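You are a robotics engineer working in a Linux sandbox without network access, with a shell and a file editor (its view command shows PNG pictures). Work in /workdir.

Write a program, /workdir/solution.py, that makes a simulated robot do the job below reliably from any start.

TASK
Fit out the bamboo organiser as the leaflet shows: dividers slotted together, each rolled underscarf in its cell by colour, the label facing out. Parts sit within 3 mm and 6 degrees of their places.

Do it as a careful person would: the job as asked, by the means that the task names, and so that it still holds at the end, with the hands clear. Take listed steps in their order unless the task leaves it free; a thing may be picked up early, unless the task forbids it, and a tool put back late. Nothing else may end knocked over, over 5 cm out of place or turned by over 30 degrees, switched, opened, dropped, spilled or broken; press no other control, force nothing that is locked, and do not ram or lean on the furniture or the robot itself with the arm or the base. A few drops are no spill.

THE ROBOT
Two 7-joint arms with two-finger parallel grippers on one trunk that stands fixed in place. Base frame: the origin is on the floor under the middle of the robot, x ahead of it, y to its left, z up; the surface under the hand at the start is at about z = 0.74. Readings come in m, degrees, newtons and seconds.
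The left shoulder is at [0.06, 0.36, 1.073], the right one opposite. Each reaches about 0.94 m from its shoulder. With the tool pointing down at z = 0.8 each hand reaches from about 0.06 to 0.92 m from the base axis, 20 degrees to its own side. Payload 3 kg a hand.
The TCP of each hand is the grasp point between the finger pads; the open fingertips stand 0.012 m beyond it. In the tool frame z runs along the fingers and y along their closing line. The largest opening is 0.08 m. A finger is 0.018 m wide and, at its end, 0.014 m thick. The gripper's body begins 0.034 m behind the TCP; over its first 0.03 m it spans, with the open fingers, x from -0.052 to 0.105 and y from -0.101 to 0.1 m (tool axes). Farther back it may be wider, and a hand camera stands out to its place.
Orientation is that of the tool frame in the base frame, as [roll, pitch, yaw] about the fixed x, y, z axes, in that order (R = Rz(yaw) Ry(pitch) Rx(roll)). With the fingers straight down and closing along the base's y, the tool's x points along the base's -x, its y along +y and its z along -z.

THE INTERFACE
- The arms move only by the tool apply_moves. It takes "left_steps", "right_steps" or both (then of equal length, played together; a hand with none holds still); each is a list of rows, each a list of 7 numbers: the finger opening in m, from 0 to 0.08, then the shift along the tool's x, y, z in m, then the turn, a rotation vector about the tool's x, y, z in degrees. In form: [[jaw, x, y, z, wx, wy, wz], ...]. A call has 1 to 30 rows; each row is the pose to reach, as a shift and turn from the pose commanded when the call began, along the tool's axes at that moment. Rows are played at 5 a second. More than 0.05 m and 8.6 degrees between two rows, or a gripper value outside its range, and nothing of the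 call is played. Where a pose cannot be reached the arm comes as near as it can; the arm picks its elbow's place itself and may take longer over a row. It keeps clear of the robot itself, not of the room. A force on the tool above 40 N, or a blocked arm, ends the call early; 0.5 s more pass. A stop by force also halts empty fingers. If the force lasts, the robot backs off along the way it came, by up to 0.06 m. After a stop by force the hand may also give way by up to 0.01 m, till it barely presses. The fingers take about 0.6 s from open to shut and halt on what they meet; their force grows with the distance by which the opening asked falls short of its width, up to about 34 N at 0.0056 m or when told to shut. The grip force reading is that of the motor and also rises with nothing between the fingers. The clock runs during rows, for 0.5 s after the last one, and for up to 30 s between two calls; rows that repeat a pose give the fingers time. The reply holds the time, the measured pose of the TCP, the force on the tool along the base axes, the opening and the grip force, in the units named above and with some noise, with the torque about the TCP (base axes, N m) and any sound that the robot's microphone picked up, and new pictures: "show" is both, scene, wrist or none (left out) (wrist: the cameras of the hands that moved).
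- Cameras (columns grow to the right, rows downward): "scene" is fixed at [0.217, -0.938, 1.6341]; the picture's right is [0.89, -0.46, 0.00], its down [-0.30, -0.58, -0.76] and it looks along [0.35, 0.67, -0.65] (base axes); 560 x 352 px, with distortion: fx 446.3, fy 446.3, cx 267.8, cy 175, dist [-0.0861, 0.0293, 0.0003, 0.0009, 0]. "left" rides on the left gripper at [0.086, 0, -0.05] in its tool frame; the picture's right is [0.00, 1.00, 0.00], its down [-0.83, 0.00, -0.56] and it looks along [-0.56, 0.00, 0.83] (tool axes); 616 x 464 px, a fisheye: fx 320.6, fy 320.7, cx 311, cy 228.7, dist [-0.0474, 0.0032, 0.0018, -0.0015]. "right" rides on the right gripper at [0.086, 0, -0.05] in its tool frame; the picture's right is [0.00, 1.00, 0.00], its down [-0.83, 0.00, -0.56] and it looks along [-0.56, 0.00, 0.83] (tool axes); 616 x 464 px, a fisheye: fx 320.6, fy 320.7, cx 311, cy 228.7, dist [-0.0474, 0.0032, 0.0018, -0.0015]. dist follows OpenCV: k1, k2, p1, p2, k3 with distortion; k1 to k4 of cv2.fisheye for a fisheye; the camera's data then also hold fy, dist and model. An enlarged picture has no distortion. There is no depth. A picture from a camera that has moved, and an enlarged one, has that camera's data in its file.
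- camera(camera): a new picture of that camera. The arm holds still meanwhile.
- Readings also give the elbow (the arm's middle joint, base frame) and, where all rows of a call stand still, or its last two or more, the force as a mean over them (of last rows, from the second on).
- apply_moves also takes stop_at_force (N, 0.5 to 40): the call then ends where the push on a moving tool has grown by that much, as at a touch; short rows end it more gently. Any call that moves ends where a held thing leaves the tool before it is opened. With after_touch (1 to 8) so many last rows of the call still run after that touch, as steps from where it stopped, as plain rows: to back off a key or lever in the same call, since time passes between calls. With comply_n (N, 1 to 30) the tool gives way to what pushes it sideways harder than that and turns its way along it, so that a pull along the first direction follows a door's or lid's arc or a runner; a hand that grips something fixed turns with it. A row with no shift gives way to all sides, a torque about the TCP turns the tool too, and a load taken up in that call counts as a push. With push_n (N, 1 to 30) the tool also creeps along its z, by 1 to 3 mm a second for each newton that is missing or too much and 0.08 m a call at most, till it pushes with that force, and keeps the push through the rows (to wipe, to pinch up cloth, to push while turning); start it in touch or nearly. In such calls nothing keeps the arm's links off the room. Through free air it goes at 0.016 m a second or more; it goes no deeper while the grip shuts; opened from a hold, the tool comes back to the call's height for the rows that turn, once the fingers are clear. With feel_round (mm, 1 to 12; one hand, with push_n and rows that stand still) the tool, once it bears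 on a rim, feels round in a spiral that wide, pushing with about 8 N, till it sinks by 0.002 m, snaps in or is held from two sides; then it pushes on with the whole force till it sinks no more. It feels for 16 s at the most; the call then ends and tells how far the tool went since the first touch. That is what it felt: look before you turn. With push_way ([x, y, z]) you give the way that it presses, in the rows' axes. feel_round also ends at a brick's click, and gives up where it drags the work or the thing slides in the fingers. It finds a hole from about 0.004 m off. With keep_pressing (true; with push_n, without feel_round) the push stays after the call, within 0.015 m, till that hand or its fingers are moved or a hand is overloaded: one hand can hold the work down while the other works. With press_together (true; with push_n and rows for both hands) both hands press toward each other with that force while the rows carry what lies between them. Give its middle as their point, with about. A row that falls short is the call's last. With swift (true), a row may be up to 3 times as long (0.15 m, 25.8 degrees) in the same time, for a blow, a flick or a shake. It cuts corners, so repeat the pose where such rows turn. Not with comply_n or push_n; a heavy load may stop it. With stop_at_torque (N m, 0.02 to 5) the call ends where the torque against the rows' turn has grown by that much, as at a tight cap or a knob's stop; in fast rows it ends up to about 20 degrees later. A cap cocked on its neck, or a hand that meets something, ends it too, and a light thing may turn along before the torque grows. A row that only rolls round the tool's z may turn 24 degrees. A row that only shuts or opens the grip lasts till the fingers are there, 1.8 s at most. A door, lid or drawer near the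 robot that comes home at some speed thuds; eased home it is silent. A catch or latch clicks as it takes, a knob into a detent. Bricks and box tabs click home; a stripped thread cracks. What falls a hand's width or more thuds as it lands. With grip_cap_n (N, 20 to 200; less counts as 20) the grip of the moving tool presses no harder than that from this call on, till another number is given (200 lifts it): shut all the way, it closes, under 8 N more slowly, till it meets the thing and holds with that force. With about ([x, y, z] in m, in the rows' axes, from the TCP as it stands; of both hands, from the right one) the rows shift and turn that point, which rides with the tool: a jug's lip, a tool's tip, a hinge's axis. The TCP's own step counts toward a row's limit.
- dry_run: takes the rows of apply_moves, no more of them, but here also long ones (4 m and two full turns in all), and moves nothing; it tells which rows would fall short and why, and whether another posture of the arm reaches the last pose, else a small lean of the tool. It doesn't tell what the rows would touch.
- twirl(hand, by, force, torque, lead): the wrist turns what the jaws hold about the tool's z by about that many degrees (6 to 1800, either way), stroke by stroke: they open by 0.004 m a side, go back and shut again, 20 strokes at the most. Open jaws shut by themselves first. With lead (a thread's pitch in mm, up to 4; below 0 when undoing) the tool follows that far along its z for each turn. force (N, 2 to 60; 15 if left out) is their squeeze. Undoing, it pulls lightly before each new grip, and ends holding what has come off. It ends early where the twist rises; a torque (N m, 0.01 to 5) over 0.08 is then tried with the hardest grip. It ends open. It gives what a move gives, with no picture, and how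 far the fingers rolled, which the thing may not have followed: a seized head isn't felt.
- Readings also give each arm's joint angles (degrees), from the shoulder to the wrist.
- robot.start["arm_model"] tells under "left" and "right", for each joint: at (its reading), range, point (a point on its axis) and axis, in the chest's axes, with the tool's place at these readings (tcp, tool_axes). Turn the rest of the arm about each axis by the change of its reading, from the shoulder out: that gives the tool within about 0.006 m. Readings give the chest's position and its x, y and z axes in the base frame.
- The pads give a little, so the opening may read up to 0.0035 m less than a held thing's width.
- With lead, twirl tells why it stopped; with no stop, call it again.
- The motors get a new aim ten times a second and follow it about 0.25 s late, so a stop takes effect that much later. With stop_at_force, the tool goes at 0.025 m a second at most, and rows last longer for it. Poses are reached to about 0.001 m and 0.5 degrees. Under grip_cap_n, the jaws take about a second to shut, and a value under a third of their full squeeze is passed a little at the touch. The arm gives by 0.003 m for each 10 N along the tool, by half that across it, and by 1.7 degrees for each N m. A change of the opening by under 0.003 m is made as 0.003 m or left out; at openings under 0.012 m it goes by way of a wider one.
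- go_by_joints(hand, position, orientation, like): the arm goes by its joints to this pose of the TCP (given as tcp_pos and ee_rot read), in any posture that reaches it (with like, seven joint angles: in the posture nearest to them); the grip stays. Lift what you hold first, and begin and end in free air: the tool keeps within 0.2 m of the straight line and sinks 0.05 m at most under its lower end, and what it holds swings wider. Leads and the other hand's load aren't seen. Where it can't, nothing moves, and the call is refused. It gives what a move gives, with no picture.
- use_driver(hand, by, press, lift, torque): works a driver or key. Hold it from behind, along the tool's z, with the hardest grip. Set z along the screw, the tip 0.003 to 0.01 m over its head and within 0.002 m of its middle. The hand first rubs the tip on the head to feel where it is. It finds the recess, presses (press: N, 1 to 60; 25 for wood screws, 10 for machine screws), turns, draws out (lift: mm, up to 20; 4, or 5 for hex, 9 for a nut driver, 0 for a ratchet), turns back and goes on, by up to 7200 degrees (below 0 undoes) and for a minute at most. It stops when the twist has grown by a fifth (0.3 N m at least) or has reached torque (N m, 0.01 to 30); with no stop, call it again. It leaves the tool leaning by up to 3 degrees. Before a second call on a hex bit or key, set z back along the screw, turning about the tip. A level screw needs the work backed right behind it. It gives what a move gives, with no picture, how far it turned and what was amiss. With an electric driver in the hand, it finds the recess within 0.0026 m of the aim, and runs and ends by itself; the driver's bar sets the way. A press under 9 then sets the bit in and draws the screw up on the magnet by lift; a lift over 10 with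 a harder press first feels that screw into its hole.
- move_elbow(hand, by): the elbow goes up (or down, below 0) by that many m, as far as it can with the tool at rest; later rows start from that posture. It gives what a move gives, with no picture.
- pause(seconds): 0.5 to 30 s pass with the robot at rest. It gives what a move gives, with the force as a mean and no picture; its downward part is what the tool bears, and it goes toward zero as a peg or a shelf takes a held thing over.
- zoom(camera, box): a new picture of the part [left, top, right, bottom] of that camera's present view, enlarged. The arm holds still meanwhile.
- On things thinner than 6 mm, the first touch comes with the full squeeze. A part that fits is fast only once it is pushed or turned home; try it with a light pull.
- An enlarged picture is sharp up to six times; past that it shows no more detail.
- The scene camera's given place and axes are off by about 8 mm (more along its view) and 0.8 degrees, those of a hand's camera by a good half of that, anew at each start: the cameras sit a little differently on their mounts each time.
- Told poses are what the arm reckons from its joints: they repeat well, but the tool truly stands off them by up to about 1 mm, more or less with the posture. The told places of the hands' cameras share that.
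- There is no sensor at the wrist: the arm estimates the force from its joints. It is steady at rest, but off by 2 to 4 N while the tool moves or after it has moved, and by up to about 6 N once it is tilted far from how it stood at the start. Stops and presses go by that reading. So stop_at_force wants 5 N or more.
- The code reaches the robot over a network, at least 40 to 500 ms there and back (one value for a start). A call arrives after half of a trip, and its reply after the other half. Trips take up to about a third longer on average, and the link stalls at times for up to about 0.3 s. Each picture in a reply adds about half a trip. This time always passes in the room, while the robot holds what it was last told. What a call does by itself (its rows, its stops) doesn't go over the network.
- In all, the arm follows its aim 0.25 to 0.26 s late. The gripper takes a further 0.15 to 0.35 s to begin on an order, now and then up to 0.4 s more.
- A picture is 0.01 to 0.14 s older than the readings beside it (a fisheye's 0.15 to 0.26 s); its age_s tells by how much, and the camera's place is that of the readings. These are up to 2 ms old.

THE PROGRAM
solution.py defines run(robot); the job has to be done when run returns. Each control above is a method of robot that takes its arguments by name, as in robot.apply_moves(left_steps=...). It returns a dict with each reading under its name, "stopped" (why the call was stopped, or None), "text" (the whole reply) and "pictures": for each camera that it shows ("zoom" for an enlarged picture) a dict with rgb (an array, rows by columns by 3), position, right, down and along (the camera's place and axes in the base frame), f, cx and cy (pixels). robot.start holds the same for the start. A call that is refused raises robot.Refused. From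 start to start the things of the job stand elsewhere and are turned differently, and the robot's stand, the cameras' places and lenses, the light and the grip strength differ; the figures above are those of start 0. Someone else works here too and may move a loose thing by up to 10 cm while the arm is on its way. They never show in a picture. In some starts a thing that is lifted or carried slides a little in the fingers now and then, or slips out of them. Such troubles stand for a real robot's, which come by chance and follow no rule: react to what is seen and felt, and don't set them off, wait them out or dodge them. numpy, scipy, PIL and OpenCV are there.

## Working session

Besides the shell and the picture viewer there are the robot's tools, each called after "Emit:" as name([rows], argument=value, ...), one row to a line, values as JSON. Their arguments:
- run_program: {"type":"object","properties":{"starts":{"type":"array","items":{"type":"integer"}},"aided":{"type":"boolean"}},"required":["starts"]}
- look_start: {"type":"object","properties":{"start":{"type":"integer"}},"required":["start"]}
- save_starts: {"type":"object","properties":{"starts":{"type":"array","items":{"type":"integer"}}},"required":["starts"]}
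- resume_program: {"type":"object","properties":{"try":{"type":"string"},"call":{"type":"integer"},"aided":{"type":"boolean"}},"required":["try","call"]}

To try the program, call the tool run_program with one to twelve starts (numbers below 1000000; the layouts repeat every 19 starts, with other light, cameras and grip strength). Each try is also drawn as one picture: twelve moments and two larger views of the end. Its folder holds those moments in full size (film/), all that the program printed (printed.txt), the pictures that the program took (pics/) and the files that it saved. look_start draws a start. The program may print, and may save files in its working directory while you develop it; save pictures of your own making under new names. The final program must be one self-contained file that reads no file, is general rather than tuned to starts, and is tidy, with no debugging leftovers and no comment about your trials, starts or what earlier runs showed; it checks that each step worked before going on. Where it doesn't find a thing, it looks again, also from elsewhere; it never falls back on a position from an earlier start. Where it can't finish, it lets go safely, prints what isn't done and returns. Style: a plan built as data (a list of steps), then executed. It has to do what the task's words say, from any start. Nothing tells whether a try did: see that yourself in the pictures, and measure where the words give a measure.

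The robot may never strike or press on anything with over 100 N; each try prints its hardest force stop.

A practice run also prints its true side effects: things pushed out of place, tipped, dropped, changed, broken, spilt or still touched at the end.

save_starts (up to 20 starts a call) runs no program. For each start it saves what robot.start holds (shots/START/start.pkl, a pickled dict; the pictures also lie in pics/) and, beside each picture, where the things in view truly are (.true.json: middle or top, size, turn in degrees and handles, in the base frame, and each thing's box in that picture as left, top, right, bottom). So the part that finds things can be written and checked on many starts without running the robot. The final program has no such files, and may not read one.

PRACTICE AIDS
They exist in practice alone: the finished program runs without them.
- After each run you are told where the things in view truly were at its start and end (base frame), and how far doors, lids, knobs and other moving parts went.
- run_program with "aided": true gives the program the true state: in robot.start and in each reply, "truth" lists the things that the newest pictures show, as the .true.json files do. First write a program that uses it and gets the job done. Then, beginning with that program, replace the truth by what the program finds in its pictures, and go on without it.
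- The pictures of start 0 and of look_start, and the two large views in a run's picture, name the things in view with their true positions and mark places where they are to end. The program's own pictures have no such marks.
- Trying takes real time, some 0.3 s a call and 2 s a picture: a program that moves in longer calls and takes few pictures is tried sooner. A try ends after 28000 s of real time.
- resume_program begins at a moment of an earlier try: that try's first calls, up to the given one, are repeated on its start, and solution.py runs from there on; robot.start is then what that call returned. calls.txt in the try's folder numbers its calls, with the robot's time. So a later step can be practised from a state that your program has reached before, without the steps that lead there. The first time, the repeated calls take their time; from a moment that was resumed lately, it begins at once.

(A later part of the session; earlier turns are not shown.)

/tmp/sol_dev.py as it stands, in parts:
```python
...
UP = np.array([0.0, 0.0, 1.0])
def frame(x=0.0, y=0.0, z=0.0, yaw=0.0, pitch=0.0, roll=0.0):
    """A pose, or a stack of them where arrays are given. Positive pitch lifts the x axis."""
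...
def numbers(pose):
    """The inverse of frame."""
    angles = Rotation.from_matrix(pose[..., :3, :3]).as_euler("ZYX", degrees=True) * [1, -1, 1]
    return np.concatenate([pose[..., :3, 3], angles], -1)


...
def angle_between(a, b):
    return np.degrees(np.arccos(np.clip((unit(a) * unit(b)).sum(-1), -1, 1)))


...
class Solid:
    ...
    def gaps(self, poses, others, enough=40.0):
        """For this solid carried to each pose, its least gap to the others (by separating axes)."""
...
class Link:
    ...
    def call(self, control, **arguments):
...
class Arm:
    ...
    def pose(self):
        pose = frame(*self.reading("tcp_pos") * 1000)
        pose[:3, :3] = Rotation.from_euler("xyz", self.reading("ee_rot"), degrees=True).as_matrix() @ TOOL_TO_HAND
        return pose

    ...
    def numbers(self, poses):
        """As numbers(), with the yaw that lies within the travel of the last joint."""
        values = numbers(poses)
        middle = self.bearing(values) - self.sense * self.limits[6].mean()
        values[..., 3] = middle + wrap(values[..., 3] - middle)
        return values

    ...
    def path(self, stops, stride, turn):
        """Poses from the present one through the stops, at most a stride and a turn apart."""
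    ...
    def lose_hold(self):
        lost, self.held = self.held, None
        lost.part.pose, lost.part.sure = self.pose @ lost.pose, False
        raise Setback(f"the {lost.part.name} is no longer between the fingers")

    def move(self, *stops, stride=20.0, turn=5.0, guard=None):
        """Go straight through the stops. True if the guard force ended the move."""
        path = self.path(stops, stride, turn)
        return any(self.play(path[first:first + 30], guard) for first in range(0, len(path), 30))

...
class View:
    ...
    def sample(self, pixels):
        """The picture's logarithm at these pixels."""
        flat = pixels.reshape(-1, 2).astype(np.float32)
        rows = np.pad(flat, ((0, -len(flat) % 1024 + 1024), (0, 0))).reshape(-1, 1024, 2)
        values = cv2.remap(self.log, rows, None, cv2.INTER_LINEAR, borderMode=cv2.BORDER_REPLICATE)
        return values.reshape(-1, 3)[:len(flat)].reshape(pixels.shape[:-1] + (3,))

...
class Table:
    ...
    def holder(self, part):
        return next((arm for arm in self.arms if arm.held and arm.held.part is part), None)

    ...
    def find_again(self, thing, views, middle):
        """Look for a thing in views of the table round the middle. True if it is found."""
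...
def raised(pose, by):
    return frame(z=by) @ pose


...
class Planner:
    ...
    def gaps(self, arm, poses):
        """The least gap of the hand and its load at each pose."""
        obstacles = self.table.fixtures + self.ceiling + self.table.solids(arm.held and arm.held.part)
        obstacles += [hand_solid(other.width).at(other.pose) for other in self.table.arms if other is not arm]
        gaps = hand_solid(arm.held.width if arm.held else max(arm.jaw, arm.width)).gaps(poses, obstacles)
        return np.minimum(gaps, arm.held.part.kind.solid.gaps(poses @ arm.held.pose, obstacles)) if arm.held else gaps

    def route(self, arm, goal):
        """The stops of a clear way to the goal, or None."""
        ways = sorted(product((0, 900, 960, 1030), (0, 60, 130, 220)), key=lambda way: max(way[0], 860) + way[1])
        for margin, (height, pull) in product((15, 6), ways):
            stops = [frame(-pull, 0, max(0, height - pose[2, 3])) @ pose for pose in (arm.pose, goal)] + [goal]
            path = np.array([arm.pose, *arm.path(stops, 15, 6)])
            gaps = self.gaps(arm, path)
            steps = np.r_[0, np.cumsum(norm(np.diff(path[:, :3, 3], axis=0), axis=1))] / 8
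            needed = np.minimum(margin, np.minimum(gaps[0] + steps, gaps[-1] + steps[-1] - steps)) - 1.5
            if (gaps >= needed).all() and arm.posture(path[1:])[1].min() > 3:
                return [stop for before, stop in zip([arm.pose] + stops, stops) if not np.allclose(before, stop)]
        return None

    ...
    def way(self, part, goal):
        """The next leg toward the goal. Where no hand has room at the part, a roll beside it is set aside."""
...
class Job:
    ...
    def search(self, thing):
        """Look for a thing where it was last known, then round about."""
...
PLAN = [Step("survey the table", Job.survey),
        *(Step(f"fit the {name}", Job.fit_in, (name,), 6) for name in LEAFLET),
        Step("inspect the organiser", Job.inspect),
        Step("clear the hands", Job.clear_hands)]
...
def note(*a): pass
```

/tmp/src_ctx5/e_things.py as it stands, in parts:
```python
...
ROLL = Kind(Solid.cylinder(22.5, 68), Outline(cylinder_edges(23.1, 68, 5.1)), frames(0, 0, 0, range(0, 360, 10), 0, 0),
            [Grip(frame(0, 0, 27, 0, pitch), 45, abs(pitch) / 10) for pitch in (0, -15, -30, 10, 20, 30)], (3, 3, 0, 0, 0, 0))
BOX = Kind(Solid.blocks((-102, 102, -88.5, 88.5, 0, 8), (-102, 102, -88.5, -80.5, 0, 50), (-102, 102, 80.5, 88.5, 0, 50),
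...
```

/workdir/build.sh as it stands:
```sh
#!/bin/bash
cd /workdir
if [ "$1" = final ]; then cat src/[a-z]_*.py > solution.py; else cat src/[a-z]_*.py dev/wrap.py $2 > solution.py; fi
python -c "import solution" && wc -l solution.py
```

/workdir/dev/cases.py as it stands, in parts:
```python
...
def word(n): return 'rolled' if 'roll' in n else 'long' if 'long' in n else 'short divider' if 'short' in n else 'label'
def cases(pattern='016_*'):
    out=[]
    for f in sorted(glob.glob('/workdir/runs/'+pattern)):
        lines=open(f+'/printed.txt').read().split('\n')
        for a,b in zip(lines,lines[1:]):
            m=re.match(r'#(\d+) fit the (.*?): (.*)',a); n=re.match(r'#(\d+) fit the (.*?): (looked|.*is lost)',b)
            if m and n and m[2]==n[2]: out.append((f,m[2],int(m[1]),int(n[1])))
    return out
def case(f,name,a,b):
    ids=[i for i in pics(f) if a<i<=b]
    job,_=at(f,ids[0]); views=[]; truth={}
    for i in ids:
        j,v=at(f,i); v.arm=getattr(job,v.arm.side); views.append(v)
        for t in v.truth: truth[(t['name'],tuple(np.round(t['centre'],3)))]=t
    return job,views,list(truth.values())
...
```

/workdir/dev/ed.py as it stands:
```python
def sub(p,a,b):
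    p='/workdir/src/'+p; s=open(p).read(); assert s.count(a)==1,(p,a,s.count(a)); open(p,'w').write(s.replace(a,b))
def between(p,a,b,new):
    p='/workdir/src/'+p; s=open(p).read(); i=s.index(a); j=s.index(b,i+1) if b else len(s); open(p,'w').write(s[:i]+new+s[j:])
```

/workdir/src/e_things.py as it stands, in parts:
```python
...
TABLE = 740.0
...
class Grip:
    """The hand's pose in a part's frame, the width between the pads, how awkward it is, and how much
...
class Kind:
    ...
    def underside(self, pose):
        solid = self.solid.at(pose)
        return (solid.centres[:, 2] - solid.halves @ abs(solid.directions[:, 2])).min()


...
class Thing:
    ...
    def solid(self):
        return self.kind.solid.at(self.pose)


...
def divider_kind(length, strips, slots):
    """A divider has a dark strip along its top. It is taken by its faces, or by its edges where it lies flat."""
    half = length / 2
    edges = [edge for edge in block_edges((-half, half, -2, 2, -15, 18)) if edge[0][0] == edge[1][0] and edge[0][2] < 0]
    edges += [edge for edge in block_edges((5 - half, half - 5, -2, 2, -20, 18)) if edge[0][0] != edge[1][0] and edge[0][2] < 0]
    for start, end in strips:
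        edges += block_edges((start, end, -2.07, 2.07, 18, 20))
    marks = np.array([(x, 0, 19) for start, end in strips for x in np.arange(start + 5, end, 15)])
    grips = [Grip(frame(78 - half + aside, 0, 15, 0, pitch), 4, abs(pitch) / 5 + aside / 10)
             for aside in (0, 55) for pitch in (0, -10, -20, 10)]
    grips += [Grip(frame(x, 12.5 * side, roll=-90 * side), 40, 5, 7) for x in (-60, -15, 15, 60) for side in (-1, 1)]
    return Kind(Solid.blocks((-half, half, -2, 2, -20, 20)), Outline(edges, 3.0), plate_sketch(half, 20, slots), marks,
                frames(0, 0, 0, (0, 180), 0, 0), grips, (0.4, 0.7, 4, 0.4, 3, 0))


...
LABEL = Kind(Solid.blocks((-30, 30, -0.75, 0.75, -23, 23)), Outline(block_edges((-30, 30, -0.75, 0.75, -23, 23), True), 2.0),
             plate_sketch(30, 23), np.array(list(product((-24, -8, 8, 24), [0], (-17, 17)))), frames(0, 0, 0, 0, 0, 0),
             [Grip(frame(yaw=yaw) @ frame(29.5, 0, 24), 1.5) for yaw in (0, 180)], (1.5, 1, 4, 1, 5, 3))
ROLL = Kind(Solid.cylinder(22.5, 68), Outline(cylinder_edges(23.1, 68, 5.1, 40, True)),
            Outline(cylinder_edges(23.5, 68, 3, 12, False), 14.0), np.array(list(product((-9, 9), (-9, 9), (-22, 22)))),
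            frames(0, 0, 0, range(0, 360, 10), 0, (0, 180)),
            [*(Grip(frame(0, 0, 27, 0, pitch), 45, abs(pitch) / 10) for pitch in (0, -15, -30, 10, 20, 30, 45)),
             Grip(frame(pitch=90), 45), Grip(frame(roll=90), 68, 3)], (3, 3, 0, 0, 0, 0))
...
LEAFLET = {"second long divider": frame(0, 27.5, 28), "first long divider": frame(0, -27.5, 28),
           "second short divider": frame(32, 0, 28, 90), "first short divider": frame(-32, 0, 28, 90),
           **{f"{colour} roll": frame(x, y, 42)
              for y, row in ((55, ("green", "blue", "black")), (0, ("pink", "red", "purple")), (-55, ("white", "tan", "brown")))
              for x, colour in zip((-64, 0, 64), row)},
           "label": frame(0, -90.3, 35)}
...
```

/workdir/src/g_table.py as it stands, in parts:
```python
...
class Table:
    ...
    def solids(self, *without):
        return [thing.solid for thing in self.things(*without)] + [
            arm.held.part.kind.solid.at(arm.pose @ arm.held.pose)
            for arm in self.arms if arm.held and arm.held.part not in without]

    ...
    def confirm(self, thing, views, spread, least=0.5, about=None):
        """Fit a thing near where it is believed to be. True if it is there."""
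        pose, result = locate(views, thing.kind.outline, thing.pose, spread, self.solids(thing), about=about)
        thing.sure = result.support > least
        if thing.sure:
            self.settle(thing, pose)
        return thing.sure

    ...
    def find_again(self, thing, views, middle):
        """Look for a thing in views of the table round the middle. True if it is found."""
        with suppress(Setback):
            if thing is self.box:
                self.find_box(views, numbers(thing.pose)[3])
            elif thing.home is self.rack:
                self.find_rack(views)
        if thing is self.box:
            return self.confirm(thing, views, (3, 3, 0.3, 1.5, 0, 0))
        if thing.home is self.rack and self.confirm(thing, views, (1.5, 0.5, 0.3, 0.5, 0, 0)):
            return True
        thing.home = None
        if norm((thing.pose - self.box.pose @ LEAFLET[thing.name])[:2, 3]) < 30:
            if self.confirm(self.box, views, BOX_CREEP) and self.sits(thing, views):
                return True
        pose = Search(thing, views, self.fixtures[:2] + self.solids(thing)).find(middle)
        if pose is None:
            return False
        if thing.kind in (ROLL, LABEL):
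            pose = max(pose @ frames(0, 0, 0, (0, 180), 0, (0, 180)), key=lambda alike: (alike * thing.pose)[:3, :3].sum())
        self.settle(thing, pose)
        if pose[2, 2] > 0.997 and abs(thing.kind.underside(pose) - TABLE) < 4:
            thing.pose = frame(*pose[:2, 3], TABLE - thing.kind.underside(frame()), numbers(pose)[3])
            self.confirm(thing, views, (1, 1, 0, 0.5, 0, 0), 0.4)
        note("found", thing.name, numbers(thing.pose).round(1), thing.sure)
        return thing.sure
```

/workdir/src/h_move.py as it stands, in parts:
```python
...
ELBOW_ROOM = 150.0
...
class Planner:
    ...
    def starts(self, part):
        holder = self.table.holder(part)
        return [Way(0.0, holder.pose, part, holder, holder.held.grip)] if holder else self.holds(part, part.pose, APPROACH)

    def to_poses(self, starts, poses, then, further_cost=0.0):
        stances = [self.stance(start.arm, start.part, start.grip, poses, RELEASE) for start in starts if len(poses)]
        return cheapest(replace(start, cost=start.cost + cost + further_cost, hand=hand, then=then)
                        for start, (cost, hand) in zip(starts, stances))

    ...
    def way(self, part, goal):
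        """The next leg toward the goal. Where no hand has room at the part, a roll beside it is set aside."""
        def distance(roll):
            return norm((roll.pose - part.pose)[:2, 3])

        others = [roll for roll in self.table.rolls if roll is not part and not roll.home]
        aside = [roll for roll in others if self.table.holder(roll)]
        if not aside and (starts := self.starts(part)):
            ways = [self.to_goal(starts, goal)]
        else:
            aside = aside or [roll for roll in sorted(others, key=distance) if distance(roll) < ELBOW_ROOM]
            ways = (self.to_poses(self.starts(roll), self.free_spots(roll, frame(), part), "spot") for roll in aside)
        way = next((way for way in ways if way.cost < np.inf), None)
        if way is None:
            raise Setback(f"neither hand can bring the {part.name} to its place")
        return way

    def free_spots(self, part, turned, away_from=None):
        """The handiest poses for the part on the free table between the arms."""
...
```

```bash
cd /workdir/dev; cat > /tmp/e6.py <<'E'
from ed import *
sub('e_things.py','(0, -15, -30, 10, 20, 30, 45)','(0, -15, -30, 10, 20, 30)')
sub('h_move.py','''        for margin, (height, pull) in product((15, 6), ways):
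            stops = [frame(-pull, 0, max(0, height - pose[2, 3])) @ pose for pose in (arm.pose, goal)] + [goal]
''','''        for margin, back, (height, pull) in product((15, 6), (0, 100), ways):
            stops = [frame(-pull, 0, max(0, height - pose[2, 3])) @ pose for pose in (arm.pose, goal @ frame(z=back))] + [goal]
''')
E
PYTHONPATH=. python /tmp/e6.py; export OMP_NUM_THREADS=1; python t42.py div 1 25 > /tmp/b.txt 2>&1 &
cat > t44.py <<'E'
from cases import *
import sol_dev
sol_dev.note=lambda *a: None
for c in cases():
    if not re.search(sys.argv[1],c[0][-2:]+' '+c[1]): continue
    job,views,truth=case(*c); T=job.table; part=T.parts[c[1]]; t0=time.time(); part.home=None
    ok=T.find_again(part,views,part.pose[:2,3]); pose=part.pose
    cand=[t for t in truth if word(c[1]) in t['name']]
    t=min(cand,key=lambda t:norm(np.array(t['centre'])*1000-pose[:3,3]))
    s='%s %s %s %s err %s tilt %.0f/%s %.0fs'%(c[0][-2:],c[1],ok,pose[:3,3].round(0),(pose[:3,3]-np.array(t['centre'])*1000).round(1),angle_between(pose[:3,2],UP),t['tilt'],time.time()-t0)
    if ok and part.home is None:
        try: w=job.planner.way(part,raised(T.box.pose@LEAFLET[part.name],14*(part.kind is LABEL))); s+=' -> %s %s %s %.0f'%(w.part.name,w.arm.side,w.then if isinstance(w.then,str) else 'hand',w.cost)
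        except Setback as e: s+=' -> NO WAY'
    print(s,flush=True)
E
sleep 3; python t44.py . > /tmp/a.txt 2>&1; wait; grep -v neither /tmp/b.txt | cut -c1-150; grep -E "divider|label|False|tilt (.[0-9]|..[0-9])/|NO WAY|rror" /tmp/a.txt
```

```text
54 first short divider [804. 387. 742. -46.  -0. -90.] gap 6 Le > R-10 calls 23 1
52 first long divider [586. 477. 742.  14.  -0. -90.] gap 6 Le > R calls 23 1
39 first long divider [510. 224. 742.  45.  -0. -90.] gap 1 Le > R-10 calls 22 1
54 first long divider [795. 533. 742. -46.  -0.  90.] gap 6 Le > R [sim: out of reach or elbow][array([ 440.,  360., 1180.,    0.,   -0.,    0.]), arr
55 first long divider [659. 413. 742.  -5.  -0. -90.] gap 14 Le > R calls 24 1
47 first long divider [625. 376. 742.   8.  -0.  90.] gap 4 Le > R calls 22 1
54 first short divider [641. 329. 742. -31.  -0. -90.] gap 0 Le > R10 calls 23 1
43 first long divider [734. 433. 742. -29.  -0. -90.] gap 4 Le > R calls 25 1
57 black roll True [ 567. -160.  774.] err [ 0.  -0.6  0. ] tilt 0/0 6s -> NO WAY
57 pink roll True [ 754. -134.  774.] err [-0.1 -0.9  0. ] tilt 0/0 6s -> NO WAY
57 red roll True [ 389. -293.  774.] err [-0.4 -0.2  0. ] tilt 0/0 6s -> NO WAY
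57 white roll True [ 628. -220.  774.] err [ 0.4 -0.3  0. ] tilt 0/0 6s -> NO WAY
57 tan roll True [ 822. -323.  774.] err [-0.5 -0.1  0. ] tilt 0/0 6s -> NO WAY
57 brown roll True [476. -93. 774.] err [-0.3 -0.9  0. ] tilt 0/0 6s -> NO WAY
59 first long divider True [705. 227. 810.] err [-0.5 -0.   0.4] tilt 0/0 8s -> NO WAY
59 second short divider True [747.  92. 785.] err [-1.5 -0.4  2.1] tilt 95/90 8s -> NO WAY
59 first short divider True [701. 142. 786.] err [-0.7 -0.2  0.4] tilt 102/101 7s -> NO WAY
59 label True [649. 113. 764.] err [-0.3 -0.5  0.5] tilt 68/112 6s -> NO WAY
60 second short divider True [728. 276. 760.] err [ 0.2 -0.3  0.6] tilt 92/90 7s -> NO WAY
60 first short divider True [677. 199. 760.] err [-0.5 -0.9  0. ] tilt 0/0 7s -> NO WAY
62 first long divider True [722. 324. 777.] err [ 0.1 -0.2  0.2] tilt 0/0 7s -> NO WAY
62 second short divider True [701. 274. 760.] err [ 0.1  0.3 -5. ] tilt 0/0 7s -> NO WAY
62 label True [661.  44. 750.] err [-0.2 -0.4  1.2] tilt 90/90 5s -> NO WAY
63 green roll True [ 587. -211.  774.] err [-0.6 -0.9  0. ] tilt 0/0 5s -> NO WAY
63 blue roll True [ 638. -173.  774.] err [-0.5 -1.3  0. ] tilt 0/0 5s -> NO WAY
63 black roll True [ 810. -194.  774.] err [-0.8 -0.2  0. ] tilt 0/0 5s -> NO WAY
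63 pink roll True [ 824. -114.  764.] err [-0.3 -1.5  0.9] tilt 89/90 5s -> NO WAY
63 red roll True [594. -71. 774.] err [-0.4 -1.2  0. ] tilt 0/0 5s -> NO WAY
63 white roll True [ 693. -172.  774.] err [-1.1 -1.   0. ] tilt 0/0 5s -> NO WAY
63 tan roll True [ 830. -294.  774.] err [-0.6 -1.1  0. ] tilt 0/0 5s -> NO WAY
63 brown roll True [590. -25. 774.] err [-0.1 -0.3  0. ] tilt 0/0 6s -> NO WAY
63 label True [752. 216. 742.] err [ 0.  -0.7  0.6] tilt 90/90 7s -> NO WAY
64 blue roll True [ 594. -174.  843.] err [-0.  -0.1  0.5] tilt 0/0 7s -> NO WAY
64 black roll True [ 772. -147.  774.] err [ 0.3 -0.6  0. ] tilt 0/0 7s -> NO WAY
64 red roll True [570.   2. 774.] err [0.1 0.4 0. ] tilt 0/0 7s -> NO WAY
64 white roll True [ 585. -163.  774.] err [-0.2  0.1  0. ] tilt 0/0 7s -> NO WAY
64 label True [483. 351. 769.] err [0.5 0.3 0.9] tilt 2/0 7s -> NO WAY
66 second long divider True [590. 296. 760.] err [ 2.3  0.9 -0.4] tilt 76/82 10s -> NO WAY
66 first long divider True [590. 295. 760.] err [ 1.9  0.2 -0.1] tilt 80/82 9s -> NO WAY
66 second short divider True [600. 200. 776.] err [ 1.2 -1.  -0.6] tilt 0/0 9s -> NO WAY
66 first short divider True [642.  62. 784.] err [ 1.4 -0.7 -1.1] tilt 3/3 9s -> NO WAY
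66 label True [490. 126. 741.] err [ 1.6 -0.6  0.1] tilt 89/90 7s -> NO WAY
67 blue roll True [ 767. -301.  774.] err [0.  0.4 0. ] tilt 0/0 6s -> NO WAY
67 black roll True [ 829. -224.  774.] err [ 0.3 -0.4  0. ] tilt 0/0 7s -> NO WAY
67 pink roll True [ 829. -111.  774.] err [ 0.2 -0.3  0. ] tilt 0/0 7s -> NO WAY
67 purple roll True [732. -58. 774.] err [1.  0.5 0. ] tilt 0/0 7s -> NO WAY
67 white roll True [682. -92. 774.] err [ 0.1 -0.3  0. ] tilt 0/0 7s -> NO WAY
71 green roll True [ 474. -230.  774.] err [ 0.3 -0.7  0. ] tilt 0/0 6s -> NO WAY
71 black roll True [ 761. -135.  774.] err [-0.1  0.1  0. ] tilt 0/0 7s -> NO WAY
71 pink roll True [703.  24. 799.] err [ 0.1 -0.7  0.5] tilt 47/47 6s -> NO WAY
71 purple roll True [ 628. -101.  774.] err [-0.   0.4  0. ] tilt 0/0 7s -> NO WAY
71 white roll True [578.  18. 825.] err [-0.6 -0.5  1.4] tilt 1/0 7s -> NO WAY
72 green roll True [ 457. -195.  774.] err [ 0.6 -0.5  0. ] tilt 0/0 7s -> NO WAY
72 pink roll True [753. -98. 774.] err [1.  0.2 0. ] tilt 0/0 8s -> NO WAY
72 tan roll True [678. -77. 763.] err [ 0.8 -0.6  0.4] tilt 90/90 7s -> NO WAY
72 brown roll True [677. -77. 764.] err [ 0.4 -0.8  0.8] tilt 89/90 7s -> NO WAY
72 label True [700. 249. 752.] err [ 1.  -0.7  0.5] tilt 62/118 8s -> NO WAY
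```

```bash
cd /workdir/dev; cat > /tmp/e7.py <<'E'
from ed import *
sub('g_table.py','''        if pose[2, 2] > 0.997 and abs(thing.kind.underside(pose) - TABLE) < 4:
            thing.pose = frame(*pose[:2, 3], TABLE - thing.kind.underside(frame()), numbers(pose)[3])
            self.confirm(thing, views, (1, 1, 0, 0.5, 0, 0), 0.4)
''','''        if pose[2, 2] > 0.997 and abs(thing.kind.underside(pose) - TABLE) < 4:
            standing = frame(*pose[:2, 3], TABLE - thing.kind.underside(frame()), numbers(pose)[3])
            if thing.kind.solid.gaps(standing[None], self.solids(thing))[0] > -3:
                thing.pose = standing
                self.confirm(thing, views, (1, 1, 0, 0.5, 0, 0), 0.4)
''')
E
PYTHONPATH=. python /tmp/e7.py; sed -i 's/part.home=None$/part.home=None; T.fixtures=T.fixtures[:4]/' t44.py; export OMP_NUM_THREADS=1; (python t44.py 'divider|label' > /tmp/a.txt 2>&1 & sleep 2; python t44.py '(63|64|71|72).*roll' > /tmp/b.txt 2>&1; wait); cat /tmp/a.txt; grep -E "False|tilt (.[0-9]|..[0-9])/|NO WAY|rror|spot|hand" /tmp/b.txt
```

```text
59 first long divider True [705. 227. 810.] err [-0.5 -0.   0.4] tilt 0/0 11s -> first long divider left goal 4
59 second short divider True [747.  92. 785.] err [-1.5 -0.4  2.1] tilt 95/90 11s -> second short divider left hand 21
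59 first short divider True [701. 142. 786.] err [-0.7 -0.2  0.4] tilt 102/101 10s -> first short divider left hand 20
59 label True [649. 113. 764.] err [-0.3 -0.5  0.5] tilt 68/112 8s -> NO WAY
60 second short divider True [728. 276. 760.] err [ 0.2 -0.3  0.6] tilt 92/90 9s -> second short divider left hand 26
60 first short divider True [677. 199. 760.] err [-0.5 -0.9  0. ] tilt 0/0 10s -> first short divider left goal 5
62 first long divider True [722. 324. 777.] err [ 0.1 -0.2  0.2] tilt 0/0 10s -> NO WAY
62 second short divider True [701. 274. 764.] err [-0.3 -0.1 -1.4] tilt 1/0 9s -> second short divider left goal 13
62 label True [661.  44. 750.] err [-0.2 -0.4  1.2] tilt 90/90 7s -> NO WAY
63 label True [752. 216. 742.] err [ 0.  -0.7  0.6] tilt 90/90 7s -> NO WAY
64 label True [483. 351. 769.] err [0.5 0.3 0.9] tilt 2/0 7s -> label left goal 15
66 second long divider True [590. 296. 760.] err [ 2.3  0.9 -0.4] tilt 76/82 10s -> NO WAY
66 first long divider True [590. 295. 760.] err [ 1.9  0.2 -0.1] tilt 80/82 10s -> first long divider left hand 18
66 second short divider True [600. 200. 776.] err [ 1.2 -1.  -0.6] tilt 0/0 9s -> second short divider left goal 16
66 first short divider True [642.  62. 784.] err [ 1.4 -0.7 -1.1] tilt 3/3 9s -> first short divider left goal 4
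66 label True [490. 126. 741.] err [ 1.6 -0.6  0.1] tilt 89/90 7s -> NO WAY
72 label True [700. 249. 752.] err [ 1.  -0.7  0.5] tilt 62/118 7s -> NO WAY
63 pink roll True [ 824. -114.  764.] err [-0.3 -1.5  0.9] tilt 89/90 7s -> pink roll right hand 17
71 pink roll True [703.  24. 799.] err [ 0.1 -0.7  0.5] tilt 47/47 7s -> pink roll right goal 13
72 tan roll True [678. -77. 763.] err [ 0.8 -0.6  0.4] tilt 90/90 6s -> pink roll right spot 4
72 brown roll True [677. -77. 764.] err [ 0.4 -0.8  0.8] tilt 89/90 6s -> brown roll right hand 53
```

```bash
cd /workdir/dev; cat > /tmp/e8.py <<'E'
from ed import *
sub('h_move.py','''a roll beside it is set aside."""
        def distance(roll):
            return norm((roll.pose - part.pose)[:2, 3])

        others = [roll for roll in self.table.rolls if roll is not part and not roll.home]
        aside = [roll for roll in others if self.table.holder(roll)]
''','''one beside it is set aside."""
        def distance(other):
            return norm((other.pose - part.pose)[:2, 3])

        others = [other for other in self.table.parts.values()
                  if other is not part and other.home is not self.table.box and other.kind is not LABEL]
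        aside = [other for other in others if self.table.holder(other)]
''')
sub('h_move.py','''            aside = aside or [roll for roll in sorted(others, key=distance) if distance(roll) < ELBOW_ROOM]
            ways = (self.to_poses(self.starts(roll), self.free_spots(roll, frame(), part), "spot") for roll in aside)
''','''            aside = aside or [other for other in sorted(others, key=distance) if distance(other) < ELBOW_ROOM]
            ways = (self.to_poses(self.starts(other), self.free_spots(other, frame(), part), "spot") for other in aside)
''')
sub('e_things.py','''    grips += [Grip(frame(x, 12.5''','''    grips += [Grip(frame(78 - half + aside, 0, 22), 4, 8 + aside / 10) for aside in (0, 55)]
    grips += [Grip(frame(x, 12.5''')
E
PYTHONPATH=. python /tmp/e8.py
cat > drop.py <<'E'

# ======== practice harness: let parts go on purpose while they are carried
import random as _random
DROP=dict(plan=None,armed=None,rng=None)
_play=Arm.play
def _dropping_play(self,path,guard=None):
    D=DROP
    if self.held and D['armed'] is not None and not guard:
        if D['armed']<len(path):
            n=int(D['armed']); D['armed']=None; R=D['rng']
            if n: _play(self,path[:n])
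            if R.random()<TILTED:
                h=self.pose; lift=12 if self.held.part.kind is ROLL else 25
                self.move(raised(h,lift)@frame(roll=R.choice([-1,1])*R.uniform(*((15,35) if self.held.part.kind is ROLL else (4,14))),pitch=R.uniform(-10,10)))
            note('DROP',self.held.part.name)
            self.link.call('apply_moves',**{self.side+'_steps':[[(self.held.width+14)/1000,0,0,0,0,0,0]]*5})
            self.lose_hold()
        D['armed']-=len(path)
    return _play(self,path,guard)
Arm.play=_dropping_play
_take=Job.take
def _arming_take(self,part,*a,**k):
    D=DROP
    if D['rng'] is None:
        D['rng']=R=_random.Random(int(abs(self.table.box.pose[0,3])*1000)); D['plan']=drop_plan(R)
    D['armed']=None
    if part.name in D['plan']: D['plan'].remove(part.name); D['armed']=D['rng'].uniform(5,20)
    return _take(self,part,*a,**k)
Job.take=_arming_take
E
cat > x_plates.py <<'E'
TILTED=0.6
del PLAN[5:-1]
def drop_plan(R): return R.sample(list(LEAFLET)[:4],2)
E
cat > x_rolls.py <<'E'
TILTED=0.8
def drop_plan(R): return R.sample(list(LEAFLET)[4:13],4)
E
cd ..; cat dev/drop.py dev/x_plates.py > /tmp/x.py; ./build.sh dev /tmp/x.py
```

```text
1635 solution.py
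```

Emit:
run_program(starts=[76,77,78,79,80,81,82,83], aided=true)

```text
start 76: the program ran to its end; ended at 352 s after 159 calls; force stops 0; side effects: none; picture: runs/017_start76/film.png
truly, at the start (base frame, m): bamboo organiser middle [0.65, 0.07, 0.765], turned 163.0 degrees; long divider middle [0.574, 0.408, 0.765], turned -3.0 degrees; short divider middle [0.57, 0.332, 0.765], turned -3.0 degrees; long divider middle [0.572, 0.37, 0.765], turned -3.0 degrees; short divider middle [0.568, 0.294, 0.765], turned -3.0 degrees; label card middle [0.566, 0.256, 0.768], turned -3.0 degrees; rolled underscarf middle [0.617, -0.222, 0.774], turned 69.0 degrees; rolled underscarf middle [0.884, -0.284, 0.774], turned -144.0 degrees; rolled underscarf middle [0.457, -0.083, 0.774], turned -155.0 degrees; rolled underscarf middle [0.754, -0.133, 0.774], turned -22.0 degrees; rolled underscarf middle [0.39, -0.292, 0.774], turned 158.0 degrees; rolled underscarf middle [0.663, -0.108, 0.774], turned -28.0 degrees; rolled underscarf middle [0.427, -0.163, 0.774], turned -180.0 degrees; rolled underscarf middle [0.577, -0.298, 0.774], turned 164.0 degrees; rolled underscarf middle [0.574, -0.147, 0.774], turned 79.0 degrees; divider rack middle [0.57, 0.332, 0.748], turned -93.0 degrees
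truly, at the end (base frame, m): bamboo organiser middle [0.653, 0.073, 0.765], turned 163.0 degrees; long divider middle [0.66, 0.096, 0.768], turned -17.0 degrees; short divider middle [0.683, 0.06, 0.768], turned -107.0 degrees; long divider middle [0.644, 0.044, 0.768], turned -17.0 degrees; short divider middle [0.622, 0.079, 0.768], turned 73.0 degrees; label card middle [0.566, 0.26, 0.767], turned -3.0 degrees; rolled underscarf middle [0.617, -0.222, 0.774], turned 69.0 degrees; rolled underscarf middle [0.884, -0.284, 0.774], turned -144.0 degrees; rolled underscarf middle [0.457, -0.083, 0.774], turned -155.0 degrees; rolled underscarf middle [0.754, -0.133, 0.774], turned -22.0 degrees; rolled underscarf middle [0.39, -0.292, 0.774], turned 158.0 degrees; rolled underscarf middle [0.663, -0.108, 0.774], turned -28.0 degrees; rolled underscarf middle [0.427, -0.163, 0.774], turned -180.0 degrees; rolled underscarf middle [0.577, -0.298, 0.774], turned 164.0 degrees; rolled underscarf middle [0.574, -0.147, 0.774], turned 79.0 degrees; short arm middle [0.524, -0.415, 0.754], turned 0.0 degrees
#74 fit the second short divider: the second short divider is no longer between the fingers
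#91 fit the second short divider: the first short divider is no longer between the fingers
#159 All parts are seen to sit in their places.
#159 cpu 39 real 231

start 77: the program ran to its end; ended at 310 s after 138 calls; force stops 0; side effects: none; picture: runs/017_start77/film.png
truly, at the start (base frame, m): bamboo organiser middle [0.572, 0.045, 0.765], turned -8.0 degrees; long divider middle [0.586, 0.351, 0.765], turned 28.0 degrees; short divider middle [0.621, 0.284, 0.765], turned 28.0 degrees; long divider middle [0.604, 0.318, 0.765], turned 28.0 degrees; short divider middle [0.639, 0.25, 0.765], turned 28.0 degrees; label card middle [0.657, 0.217, 0.768], turned 28.0 degrees; rolled underscarf middle [0.659, -0.215, 0.774], turned 97.0 degrees; rolled underscarf middle [0.757, -0.242, 0.774], turned 52.0 degrees; rolled underscarf middle [0.466, -0.113, 0.774], turned -78.0 degrees; rolled underscarf middle [0.737, 0.069, 0.774], turned 160.0 degrees; rolled underscarf middle [0.559, -0.34, 0.774], turned 2.0 degrees; rolled underscarf middle [0.751, -0.126, 0.774], turned 52.0 degrees; rolled underscarf middle [0.501, -0.192, 0.774], turned 7.0 degrees; rolled underscarf middle [0.708, -0.326, 0.774], turned 59.0 degrees; rolled underscarf middle [0.883, -0.183, 0.774], turned 112.0 degrees; divider rack middle [0.621, 0.284, 0.748], turned -62.0 degrees
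truly, at the end (base frame, m): bamboo organiser middle [0.574, 0.044, 0.765], turned -8.0 degrees; long divider middle [0.57, 0.019, 0.768], turned -8.0 degrees; short divider middle [0.543, 0.051, 0.768], turned -98.0 degrees; long divider middle [0.578, 0.073, 0.768], turned 172.0 degrees; short divider middle [0.605, 0.042, 0.768], turned 82.0 degrees; label card middle [0.657, 0.216, 0.768], turned 28.0 degrees; rolled underscarf middle [0.659, -0.215, 0.774], turned 97.0 degrees; rolled underscarf middle [0.757, -0.242, 0.774], turned 52.0 degrees; rolled underscarf middle [0.466, -0.113, 0.774], turned -78.0 degrees; rolled underscarf middle [0.737, 0.069, 0.774], turned 160.0 degrees; rolled underscarf middle [0.559, -0.34, 0.774], turned 2.0 degrees; rolled underscarf middle [0.751, -0.126, 0.774], turned 52.0 degrees; rolled underscarf middle [0.501, -0.192, 0.774], turned 7.0 degrees; rolled underscarf middle [0.708, -0.326, 0.774], turned 59.0 degrees; rolled underscarf middle [0.883, -0.183, 0.774], turned 112.0 degrees
#42 fit the second long divider: the second long divider is no longer between the fingers
#92 fit the second short divider: the second short divider is no longer between the fingers
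#138 All parts are seen to sit in their places.
#138 cpu 37 real 211

start 78: the program ran to its end; ended at 366 s after 146 calls; force stops 0; side effects: none; picture: runs/017_start78/film.png
truly, at the start (base frame, m): bamboo organiser middle [0.71, 0.11, 0.765], turned -41.0 degrees; long divider middle [0.724, 0.464, 0.765], turned -8.0 degrees; short divider middle [0.713, 0.388, 0.765], turned -8.0 degrees; long divider middle [0.719, 0.426, 0.765], turned -8.0 degrees; short divider middle [0.708, 0.351, 0.765], turned -8.0 degrees; label card middle [0.703, 0.313, 0.768], turned -8.0 degrees; rolled underscarf middle [0.709, -0.186, 0.774], turned 77.0 degrees; rolled underscarf middle [0.846, -0.275, 0.774], turned 139.0 degrees; rolled underscarf middle [0.509, 0.012, 0.774], turned -163.0 degrees; rolled underscarf middle [0.79, -0.085, 0.774], turned -116.0 degrees; rolled underscarf middle [0.594, -0.228, 0.774], turned 140.0 degrees; rolled underscarf middle [0.662, -0.111, 0.774], turned 64.0 degrees; rolled underscarf middle [0.468, -0.086, 0.774], turned 60.0 degrees; rolled underscarf middle [0.683, -0.284, 0.774], turned -69.0 degrees; rolled underscarf middle [0.81, -0.179, 0.774], turned 82.0 degrees; short arm middle [0.624, -0.365, 0.754], turned 0.0 degrees
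truly, at the end (base frame, m): bamboo organiser middle [0.714, 0.109, 0.765], turned -42.0 degrees; long divider middle [0.697, 0.09, 0.768], turned -42.0 degrees; short divider middle [0.692, 0.132, 0.768], turned 48.0 degrees; long divider middle [0.734, 0.131, 0.768], turned -41.0 degrees; short divider middle [0.74, 0.09, 0.768], turned 48.0 degrees; label card middle [0.703, 0.317, 0.767], turned -8.0 degrees; rolled underscarf middle [0.709, -0.186, 0.774], turned 77.0 degrees; rolled underscarf middle [0.846, -0.275, 0.774], turned 139.0 degrees; rolled underscarf middle [0.509, 0.012, 0.774], turned -163.0 degrees; rolled underscarf middle [0.79, -0.085, 0.774], turned -116.0 degrees; rolled underscarf middle [0.594, -0.228, 0.774], turned 140.0 degrees; rolled underscarf middle [0.662, -0.111, 0.774], turned 64.0 degrees; rolled underscarf middle [0.468, -0.086, 0.774], turned 60.0 degrees; rolled underscarf middle [0.683, -0.284, 0.774], turned -69.0 degrees; rolled underscarf middle [0.81, -0.179, 0.774], turned 82.0 degrees
#37 fit the second long divider: the second long divider is no longer between the fingers
#73 fit the first long divider: the first long divider is no longer between the fingers
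#146 All parts are seen to sit in their places.
#146 cpu 40 real 226

start 79: the program ran to its end; ended at 374 s after 164 calls; force stops 0; side effects: none; picture: runs/017_start79/film.png
truly, at the start (base frame, m): bamboo organiser middle [0.665, 0.054, 0.765], turned -14.0 degrees; long divider middle [0.681, 0.4, 0.765], turned 20.0 degrees; short divider middle [0.708, 0.329, 0.765], turned 20.0 degrees; long divider middle [0.694, 0.365, 0.765], turned 20.0 degrees; short divider middle [0.721, 0.293, 0.765], turned 20.0 degrees; label card middle [0.734, 0.258, 0.768], turned 20.0 degrees; rolled underscarf middle [0.684, -0.252, 0.774], turned 77.0 degrees; rolled underscarf middle [0.764, -0.357, 0.774], turned 82.0 degrees; rolled underscarf middle [0.565, -0.164, 0.774], turned 165.0 degrees; rolled underscarf middle [0.8, -0.136, 0.774], turned -132.0 degrees; rolled underscarf middle [0.569, -0.347, 0.774], turned 73.0 degrees; rolled underscarf middle [0.656, -0.127, 0.774], turned 2.0 degrees; rolled underscarf middle [0.569, -0.241, 0.774], turned -19.0 degrees; rolled underscarf middle [0.659, -0.348, 0.774], turned 1.0 degrees; rolled underscarf middle [0.796, -0.231, 0.774], turned 110.0 degrees; short arm middle [0.624, -0.415, 0.754], turned 0.0 degrees
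truly, at the end (base frame, m): bamboo organiser middle [0.667, 0.053, 0.765], turned -14.0 degrees; long divider middle [0.661, 0.029, 0.768], turned -14.0 degrees; short divider middle [0.637, 0.063, 0.768], turned 76.0 degrees; long divider middle [0.674, 0.082, 0.768], turned -14.0 degrees; short divider middle [0.699, 0.048, 0.768], turned -104.0 degrees; label card middle [0.734, 0.26, 0.768], turned 23.0 degrees; rolled underscarf middle [0.684, -0.252, 0.774], turned 77.0 degrees; rolled underscarf middle [0.764, -0.357, 0.774], turned 82.0 degrees; rolled underscarf middle [0.565, -0.164, 0.774], turned 165.0 degrees; rolled underscarf middle [0.8, -0.136, 0.774], turned -132.0 degrees; rolled underscarf middle [0.569, -0.347, 0.774], turned 73.0 degrees; rolled underscarf middle [0.656, -0.127, 0.774], turned 2.0 degrees; rolled underscarf middle [0.569, -0.241, 0.774], turned -19.0 degrees; rolled underscarf middle [0.659, -0.348, 0.774], turned 1.0 degrees; rolled underscarf middle [0.796, -0.231, 0.774], turned 110.0 degrees
#42 fit the second long divider: the second long divider is no longer between the fingers
#122 fit the first short divider: the first short divider is no longer between the fingers
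#164 All parts are seen to sit in their places.
#164 cpu 40 real 219

start 80: the program ran to its end; ended at 352 s after 144 calls; force stops 0; side effects: none; picture: runs/017_start80/film.png
truly, at the start (base frame, m): bamboo organiser middle [0.707, 0.126, 0.765], turned -76.0 degrees; long divider middle [0.661, 0.429, 0.765], turned -22.0 degrees; short divider middle [0.632, 0.359, 0.765], turned -22.0 degrees; long divider middle [0.647, 0.394, 0.765], turned -22.0 degrees; short divider middle [0.618, 0.324, 0.765], turned -22.0 degrees; label card middle [0.603, 0.289, 0.768], turned -22.0 degrees; rolled underscarf middle [0.631, -0.13, 0.774], turned -92.0 degrees; rolled underscarf middle [0.825, -0.272, 0.774], turned 155.0 degrees; rolled underscarf middle [0.466, -0.021, 0.774], turned 97.0 degrees; rolled underscarf middle [0.787, -0.064, 0.774], turned -155.0 degrees; rolled underscarf middle [0.638, -0.295, 0.774], turned -114.0 degrees; rolled underscarf middle [0.63, -0.045, 0.774], turned -132.0 degrees; rolled underscarf middle [0.5, -0.141, 0.774], turned 128.0 degrees; rolled underscarf middle [0.722, -0.252, 0.774], turned 85.0 degrees; rolled underscarf middle [0.78, -0.137, 0.774], turned 91.0 degrees; divider rack middle [0.632, 0.359, 0.748], turned -112.0 degrees
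truly, at the end (base frame, m): bamboo organiser middle [0.709, 0.124, 0.765], turned -76.0 degrees; long divider middle [0.685, 0.118, 0.768], turned -76.0 degrees; short divider middle [0.704, 0.156, 0.768], turned 14.0 degrees; long divider middle [0.738, 0.131, 0.768], turned -76.0 degrees; short divider middle [0.72, 0.093, 0.768], turned -166.0 degrees; label card middle [0.602, 0.284, 0.767], turned -22.0 degrees; rolled underscarf middle [0.631, -0.13, 0.774], turned -92.0 degrees; rolled underscarf middle [0.825, -0.272, 0.774], turned 155.0 degrees; rolled underscarf middle [0.466, -0.021, 0.774], turned 97.0 degrees; rolled underscarf middle [0.787, -0.064, 0.774], turned -155.0 degrees; rolled underscarf middle [0.638, -0.295, 0.774], turned -114.0 degrees; rolled underscarf middle [0.63, -0.045, 0.774], turned -132.0 degrees; rolled underscarf middle [0.5, -0.141, 0.774], turned 128.0 degrees; rolled underscarf middle [0.722, -0.252, 0.774], turned 85.0 degrees; rolled underscarf middle [0.78, -0.137, 0.774], turned 91.0 degrees
#72 fit the second short divider: the second short divider is no longer between the fingers
#89 fit the second short divider: the first short divider is no longer between the fingers
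#144 All parts are seen to sit in their places.
#144 cpu 38 real 228

start 81: the program ran to its end; ended at 273 s after 104 calls; force stops 0; side effects: none; picture: runs/017_start81/film.png
truly, at the start (base frame, m): bamboo organiser middle [0.714, 0.072, 0.765], turned -24.0 degrees; long divider middle [0.725, 0.385, 0.765], turned -12.0 degrees; short divider middle [0.709, 0.311, 0.765], turned -12.0 degrees; long divider middle [0.717, 0.348, 0.765], turned -12.0 degrees; short divider middle [0.701, 0.274, 0.765], turned -12.0 degrees; label card middle [0.692, 0.237, 0.768], turned -12.0 degrees; rolled underscarf middle [0.587, -0.245, 0.774], turned 91.0 degrees; rolled underscarf middle [0.844, -0.278, 0.774], turned 155.0 degrees; rolled underscarf middle [0.412, -0.015, 0.774], turned 32.0 degrees; rolled underscarf middle [0.798, -0.103, 0.774], turned -111.0 degrees; rolled underscarf middle [0.568, -0.342, 0.774], turned -134.0 degrees; rolled underscarf middle [0.655, -0.137, 0.774], turned -50.0 degrees; rolled underscarf middle [0.508, -0.16, 0.774], turned -33.0 degrees; rolled underscarf middle [0.715, -0.29, 0.774], turned 27.0 degrees; rolled underscarf middle [0.753, -0.182, 0.774], turned 141.0 degrees; short arm middle [0.574, -0.415, 0.754], turned 0.0 degrees
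truly, at the end (base frame, m): bamboo organiser middle [0.714, 0.072, 0.765], turned -24.0 degrees; long divider middle [0.72, 0.358, 0.759], turned -16.0 degrees; short divider middle [0.439, 0.16, 0.76], turned -1.0 degrees; long divider middle [0.726, 0.243, 0.764], turned -11.0 degrees; short divider middle [0.699, 0.27, 0.765], turned -11.0 degrees; label card middle [0.692, 0.226, 0.767], turned -11.0 degrees; rolled underscarf middle [0.587, -0.245, 0.774], turned 91.0 degrees; rolled underscarf middle [0.844, -0.278, 0.774], turned 155.0 degrees; rolled underscarf middle [0.412, -0.015, 0.774], turned 32.0 degrees; rolled underscarf middle [0.798, -0.103, 0.774], turned -111.0 degrees; rolled underscarf middle [0.568, -0.342, 0.774], turned -134.0 degrees; rolled underscarf middle [0.655, -0.137, 0.774], turned -50.0 degrees; rolled underscarf middle [0.508, -0.16, 0.774], turned -33.0 degrees; rolled underscarf middle [0.715, -0.29, 0.774], turned 27.0 degrees; rolled underscarf middle [0.753, -0.182, 0.774], turned 141.0 degrees
#39 fit the second long divider: the second long divider is no longer between the fingers
#63 fit the second long divider: the fingers did not get hold of the second long divider
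#94 fit the second long divider: the first long divider is no longer between the fingers
#103 fit the second long divider: neither hand can bring the second long divider to its place
#103 fit the second long divider: neither hand can bring the second long divider to its place
#103 fit the second long divider: neither hand can bring the second long divider to its place
#104 Not done: fit the second long divider; fit the first long divider; fit the second short divider; fit the first short divider; clear the hands
#104 cpu 56 real 203

start 82: the program ran to its end; ended at 188 s after 77 calls; force stops 0; side effects: none; picture: runs/017_start82/film.png
truly, at the start (base frame, m): bamboo organiser middle [0.709, 0.055, 0.765], turned 150.0 degrees; long divider middle [0.698, 0.411, 0.765], turned 8.0 degrees; short divider middle [0.708, 0.336, 0.765], turned 8.0 degrees; long divider middle [0.703, 0.374, 0.765], turned 8.0 degrees; short divider middle [0.714, 0.298, 0.765], turned 8.0 degrees; label card middle [0.719, 0.261, 0.768], turned 8.0 degrees; rolled underscarf middle [0.682, -0.215, 0.774], turned 91.0 degrees; rolled underscarf middle [0.829, -0.301, 0.774], turned -105.0 degrees; rolled underscarf middle [0.502, -0.12, 0.774], turned -92.0 degrees; rolled underscarf middle [0.776, -0.123, 0.774], turned 24.0 degrees; rolled underscarf middle [0.492, -0.225, 0.774], turned -97.0 degrees; rolled underscarf middle [0.63, -0.123, 0.774], turned -74.0 degrees; rolled underscarf middle [0.582, -0.211, 0.774], turned 20.0 degrees; rolled underscarf middle [0.605, -0.296, 0.774], turned -119.0 degrees; rolled underscarf middle [0.808, -0.197, 0.774], turned -1.0 degrees; short arm middle [0.574, -0.415, 0.754], turned 0.0 degrees
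truly, at the end (base frame, m): bamboo organiser middle [0.709, 0.055, 0.765], turned 150.0 degrees; long divider middle [0.644, 0.376, 0.755], turned -1.0 degrees; short divider middle [0.401, 0.0, 0.76], turned 0.0 degrees; long divider middle [0.686, 0.278, 0.776], turned -3.0 degrees; short divider middle [0.714, 0.298, 0.765], turned 8.0 degrees; label card middle [0.719, 0.261, 0.768], turned 8.0 degrees; rolled underscarf middle [0.682, -0.215, 0.774], turned 91.0 degrees; rolled underscarf middle [0.829, -0.301, 0.774], turned -105.0 degrees; rolled underscarf middle [0.502, -0.12, 0.774], turned -92.0 degrees; rolled underscarf middle [0.776, -0.123, 0.774], turned 24.0 degrees; rolled underscarf middle [0.492, -0.225, 0.774], turned -97.0 degrees; rolled underscarf middle [0.63, -0.123, 0.774], turned -74.0 degrees; rolled underscarf middle [0.582, -0.211, 0.774], turned 20.0 degrees; rolled underscarf middle [0.605, -0.296, 0.774], turned -119.0 degrees; rolled underscarf middle [0.808, -0.197, 0.774], turned -1.0 degrees
#39 fit the second long divider: the second long divider is no longer between the fingers
#67 fit the second long divider: the first long divider is no longer between the fingers
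#76 fit the second long divider: neither hand can bring the second long divider to its place
#76 fit the second long divider: neither hand can bring the second long divider to its place
#76 fit the second long divider: neither hand can bring the second long divider to its place
#76 fit the second long divider: neither hand can bring the second long divider to its place
#77 Not done: fit the second long divider; fit the first long divider; fit the second short divider; fit the first short divider; clear the hands
#77 cpu 35 real 135

start 83: the program ran to its end; ended at 196 s after 72 calls; force stops 0; side effects: none; picture: runs/017_start83/film.png
truly, at the start (base frame, m): bamboo organiser middle [0.613, 0.15, 0.765], turned 81.0 degrees; long divider middle [0.503, 0.502, 0.765], turned -8.0 degrees; short divider middle [0.492, 0.426, 0.765], turned -8.0 degrees; long divider middle [0.498, 0.464, 0.765], turned -8.0 degrees; short divider middle [0.487, 0.389, 0.765], turned -8.0 degrees; label card middle [0.482, 0.351, 0.768], turned -8.0 degrees; rolled underscarf middle [0.584, -0.162, 0.774], turned 72.0 degrees; rolled underscarf middle [0.722, -0.26, 0.774], turned 3.0 degrees; rolled underscarf middle [0.44, -0.004, 0.774], turned -169.0 degrees; rolled underscarf middle [0.786, -0.036, 0.774], turned -118.0 degrees; rolled underscarf middle [0.505, -0.22, 0.774], turned -113.0 degrees; rolled underscarf middle [0.631, -0.069, 0.774], turned 176.0 degrees; rolled underscarf middle [0.462, -0.127, 0.774], turned -90.0 degrees; rolled underscarf middle [0.605, -0.276, 0.774], turned 176.0 degrees; rolled underscarf middle [0.769, -0.148, 0.774], turned -136.0 degrees; divider rack middle [0.492, 0.426, 0.748], turned -98.0 degrees
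truly, at the end (base frame, m): bamboo organiser middle [0.613, 0.15, 0.765], turned 81.0 degrees; long divider middle [0.399, 0.2, 0.76], turned -180.0 degrees; short divider middle [0.492, 0.425, 0.765], turned -8.0 degrees; long divider middle [0.518, 0.434, 0.774], turned -7.0 degrees; short divider middle [0.4, 0.16, 0.76], turned 0.0 degrees; label card middle [0.482, 0.352, 0.768], turned -8.0 degrees; rolled underscarf middle [0.584, -0.162, 0.774], turned 72.0 degrees; rolled underscarf middle [0.722, -0.26, 0.774], turned 3.0 degrees; rolled underscarf middle [0.44, -0.004, 0.774], turned -169.0 degrees; rolled underscarf middle [0.786, -0.036, 0.774], turned -118.0 degrees; rolled underscarf middle [0.505, -0.22, 0.774], turned -113.0 degrees; rolled underscarf middle [0.631, -0.069, 0.774], turned 176.0 degrees; rolled underscarf middle [0.462, -0.127, 0.774], turned -90.0 degrees; rolled underscarf middle [0.605, -0.276, 0.774], turned 176.0 degrees; rolled underscarf middle [0.769, -0.148, 0.774], turned -136.0 degrees; short arm middle [0.524, -0.359, 0.754], turned 0.0 degrees
#39 fit the second long divider: the second long divider is no longer between the fingers
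#70 fit the second long divider: neither hand can bring the second long divider to its place
#71 fit the second long divider: neither hand can bring the second long divider to its place
#71 fit the second long divider: neither hand can bring the second long divider to its place
#71 fit the second long divider: neither hand can bring the second long divider to its place
#71 fit the second long divider: neither hand can bring the second long divider to its place
#72 Not done: fit the second long divider; fit the first long divider; fit the second short divider; fit the first short divider; clear the hands
#72 cpu 24 real 125
```

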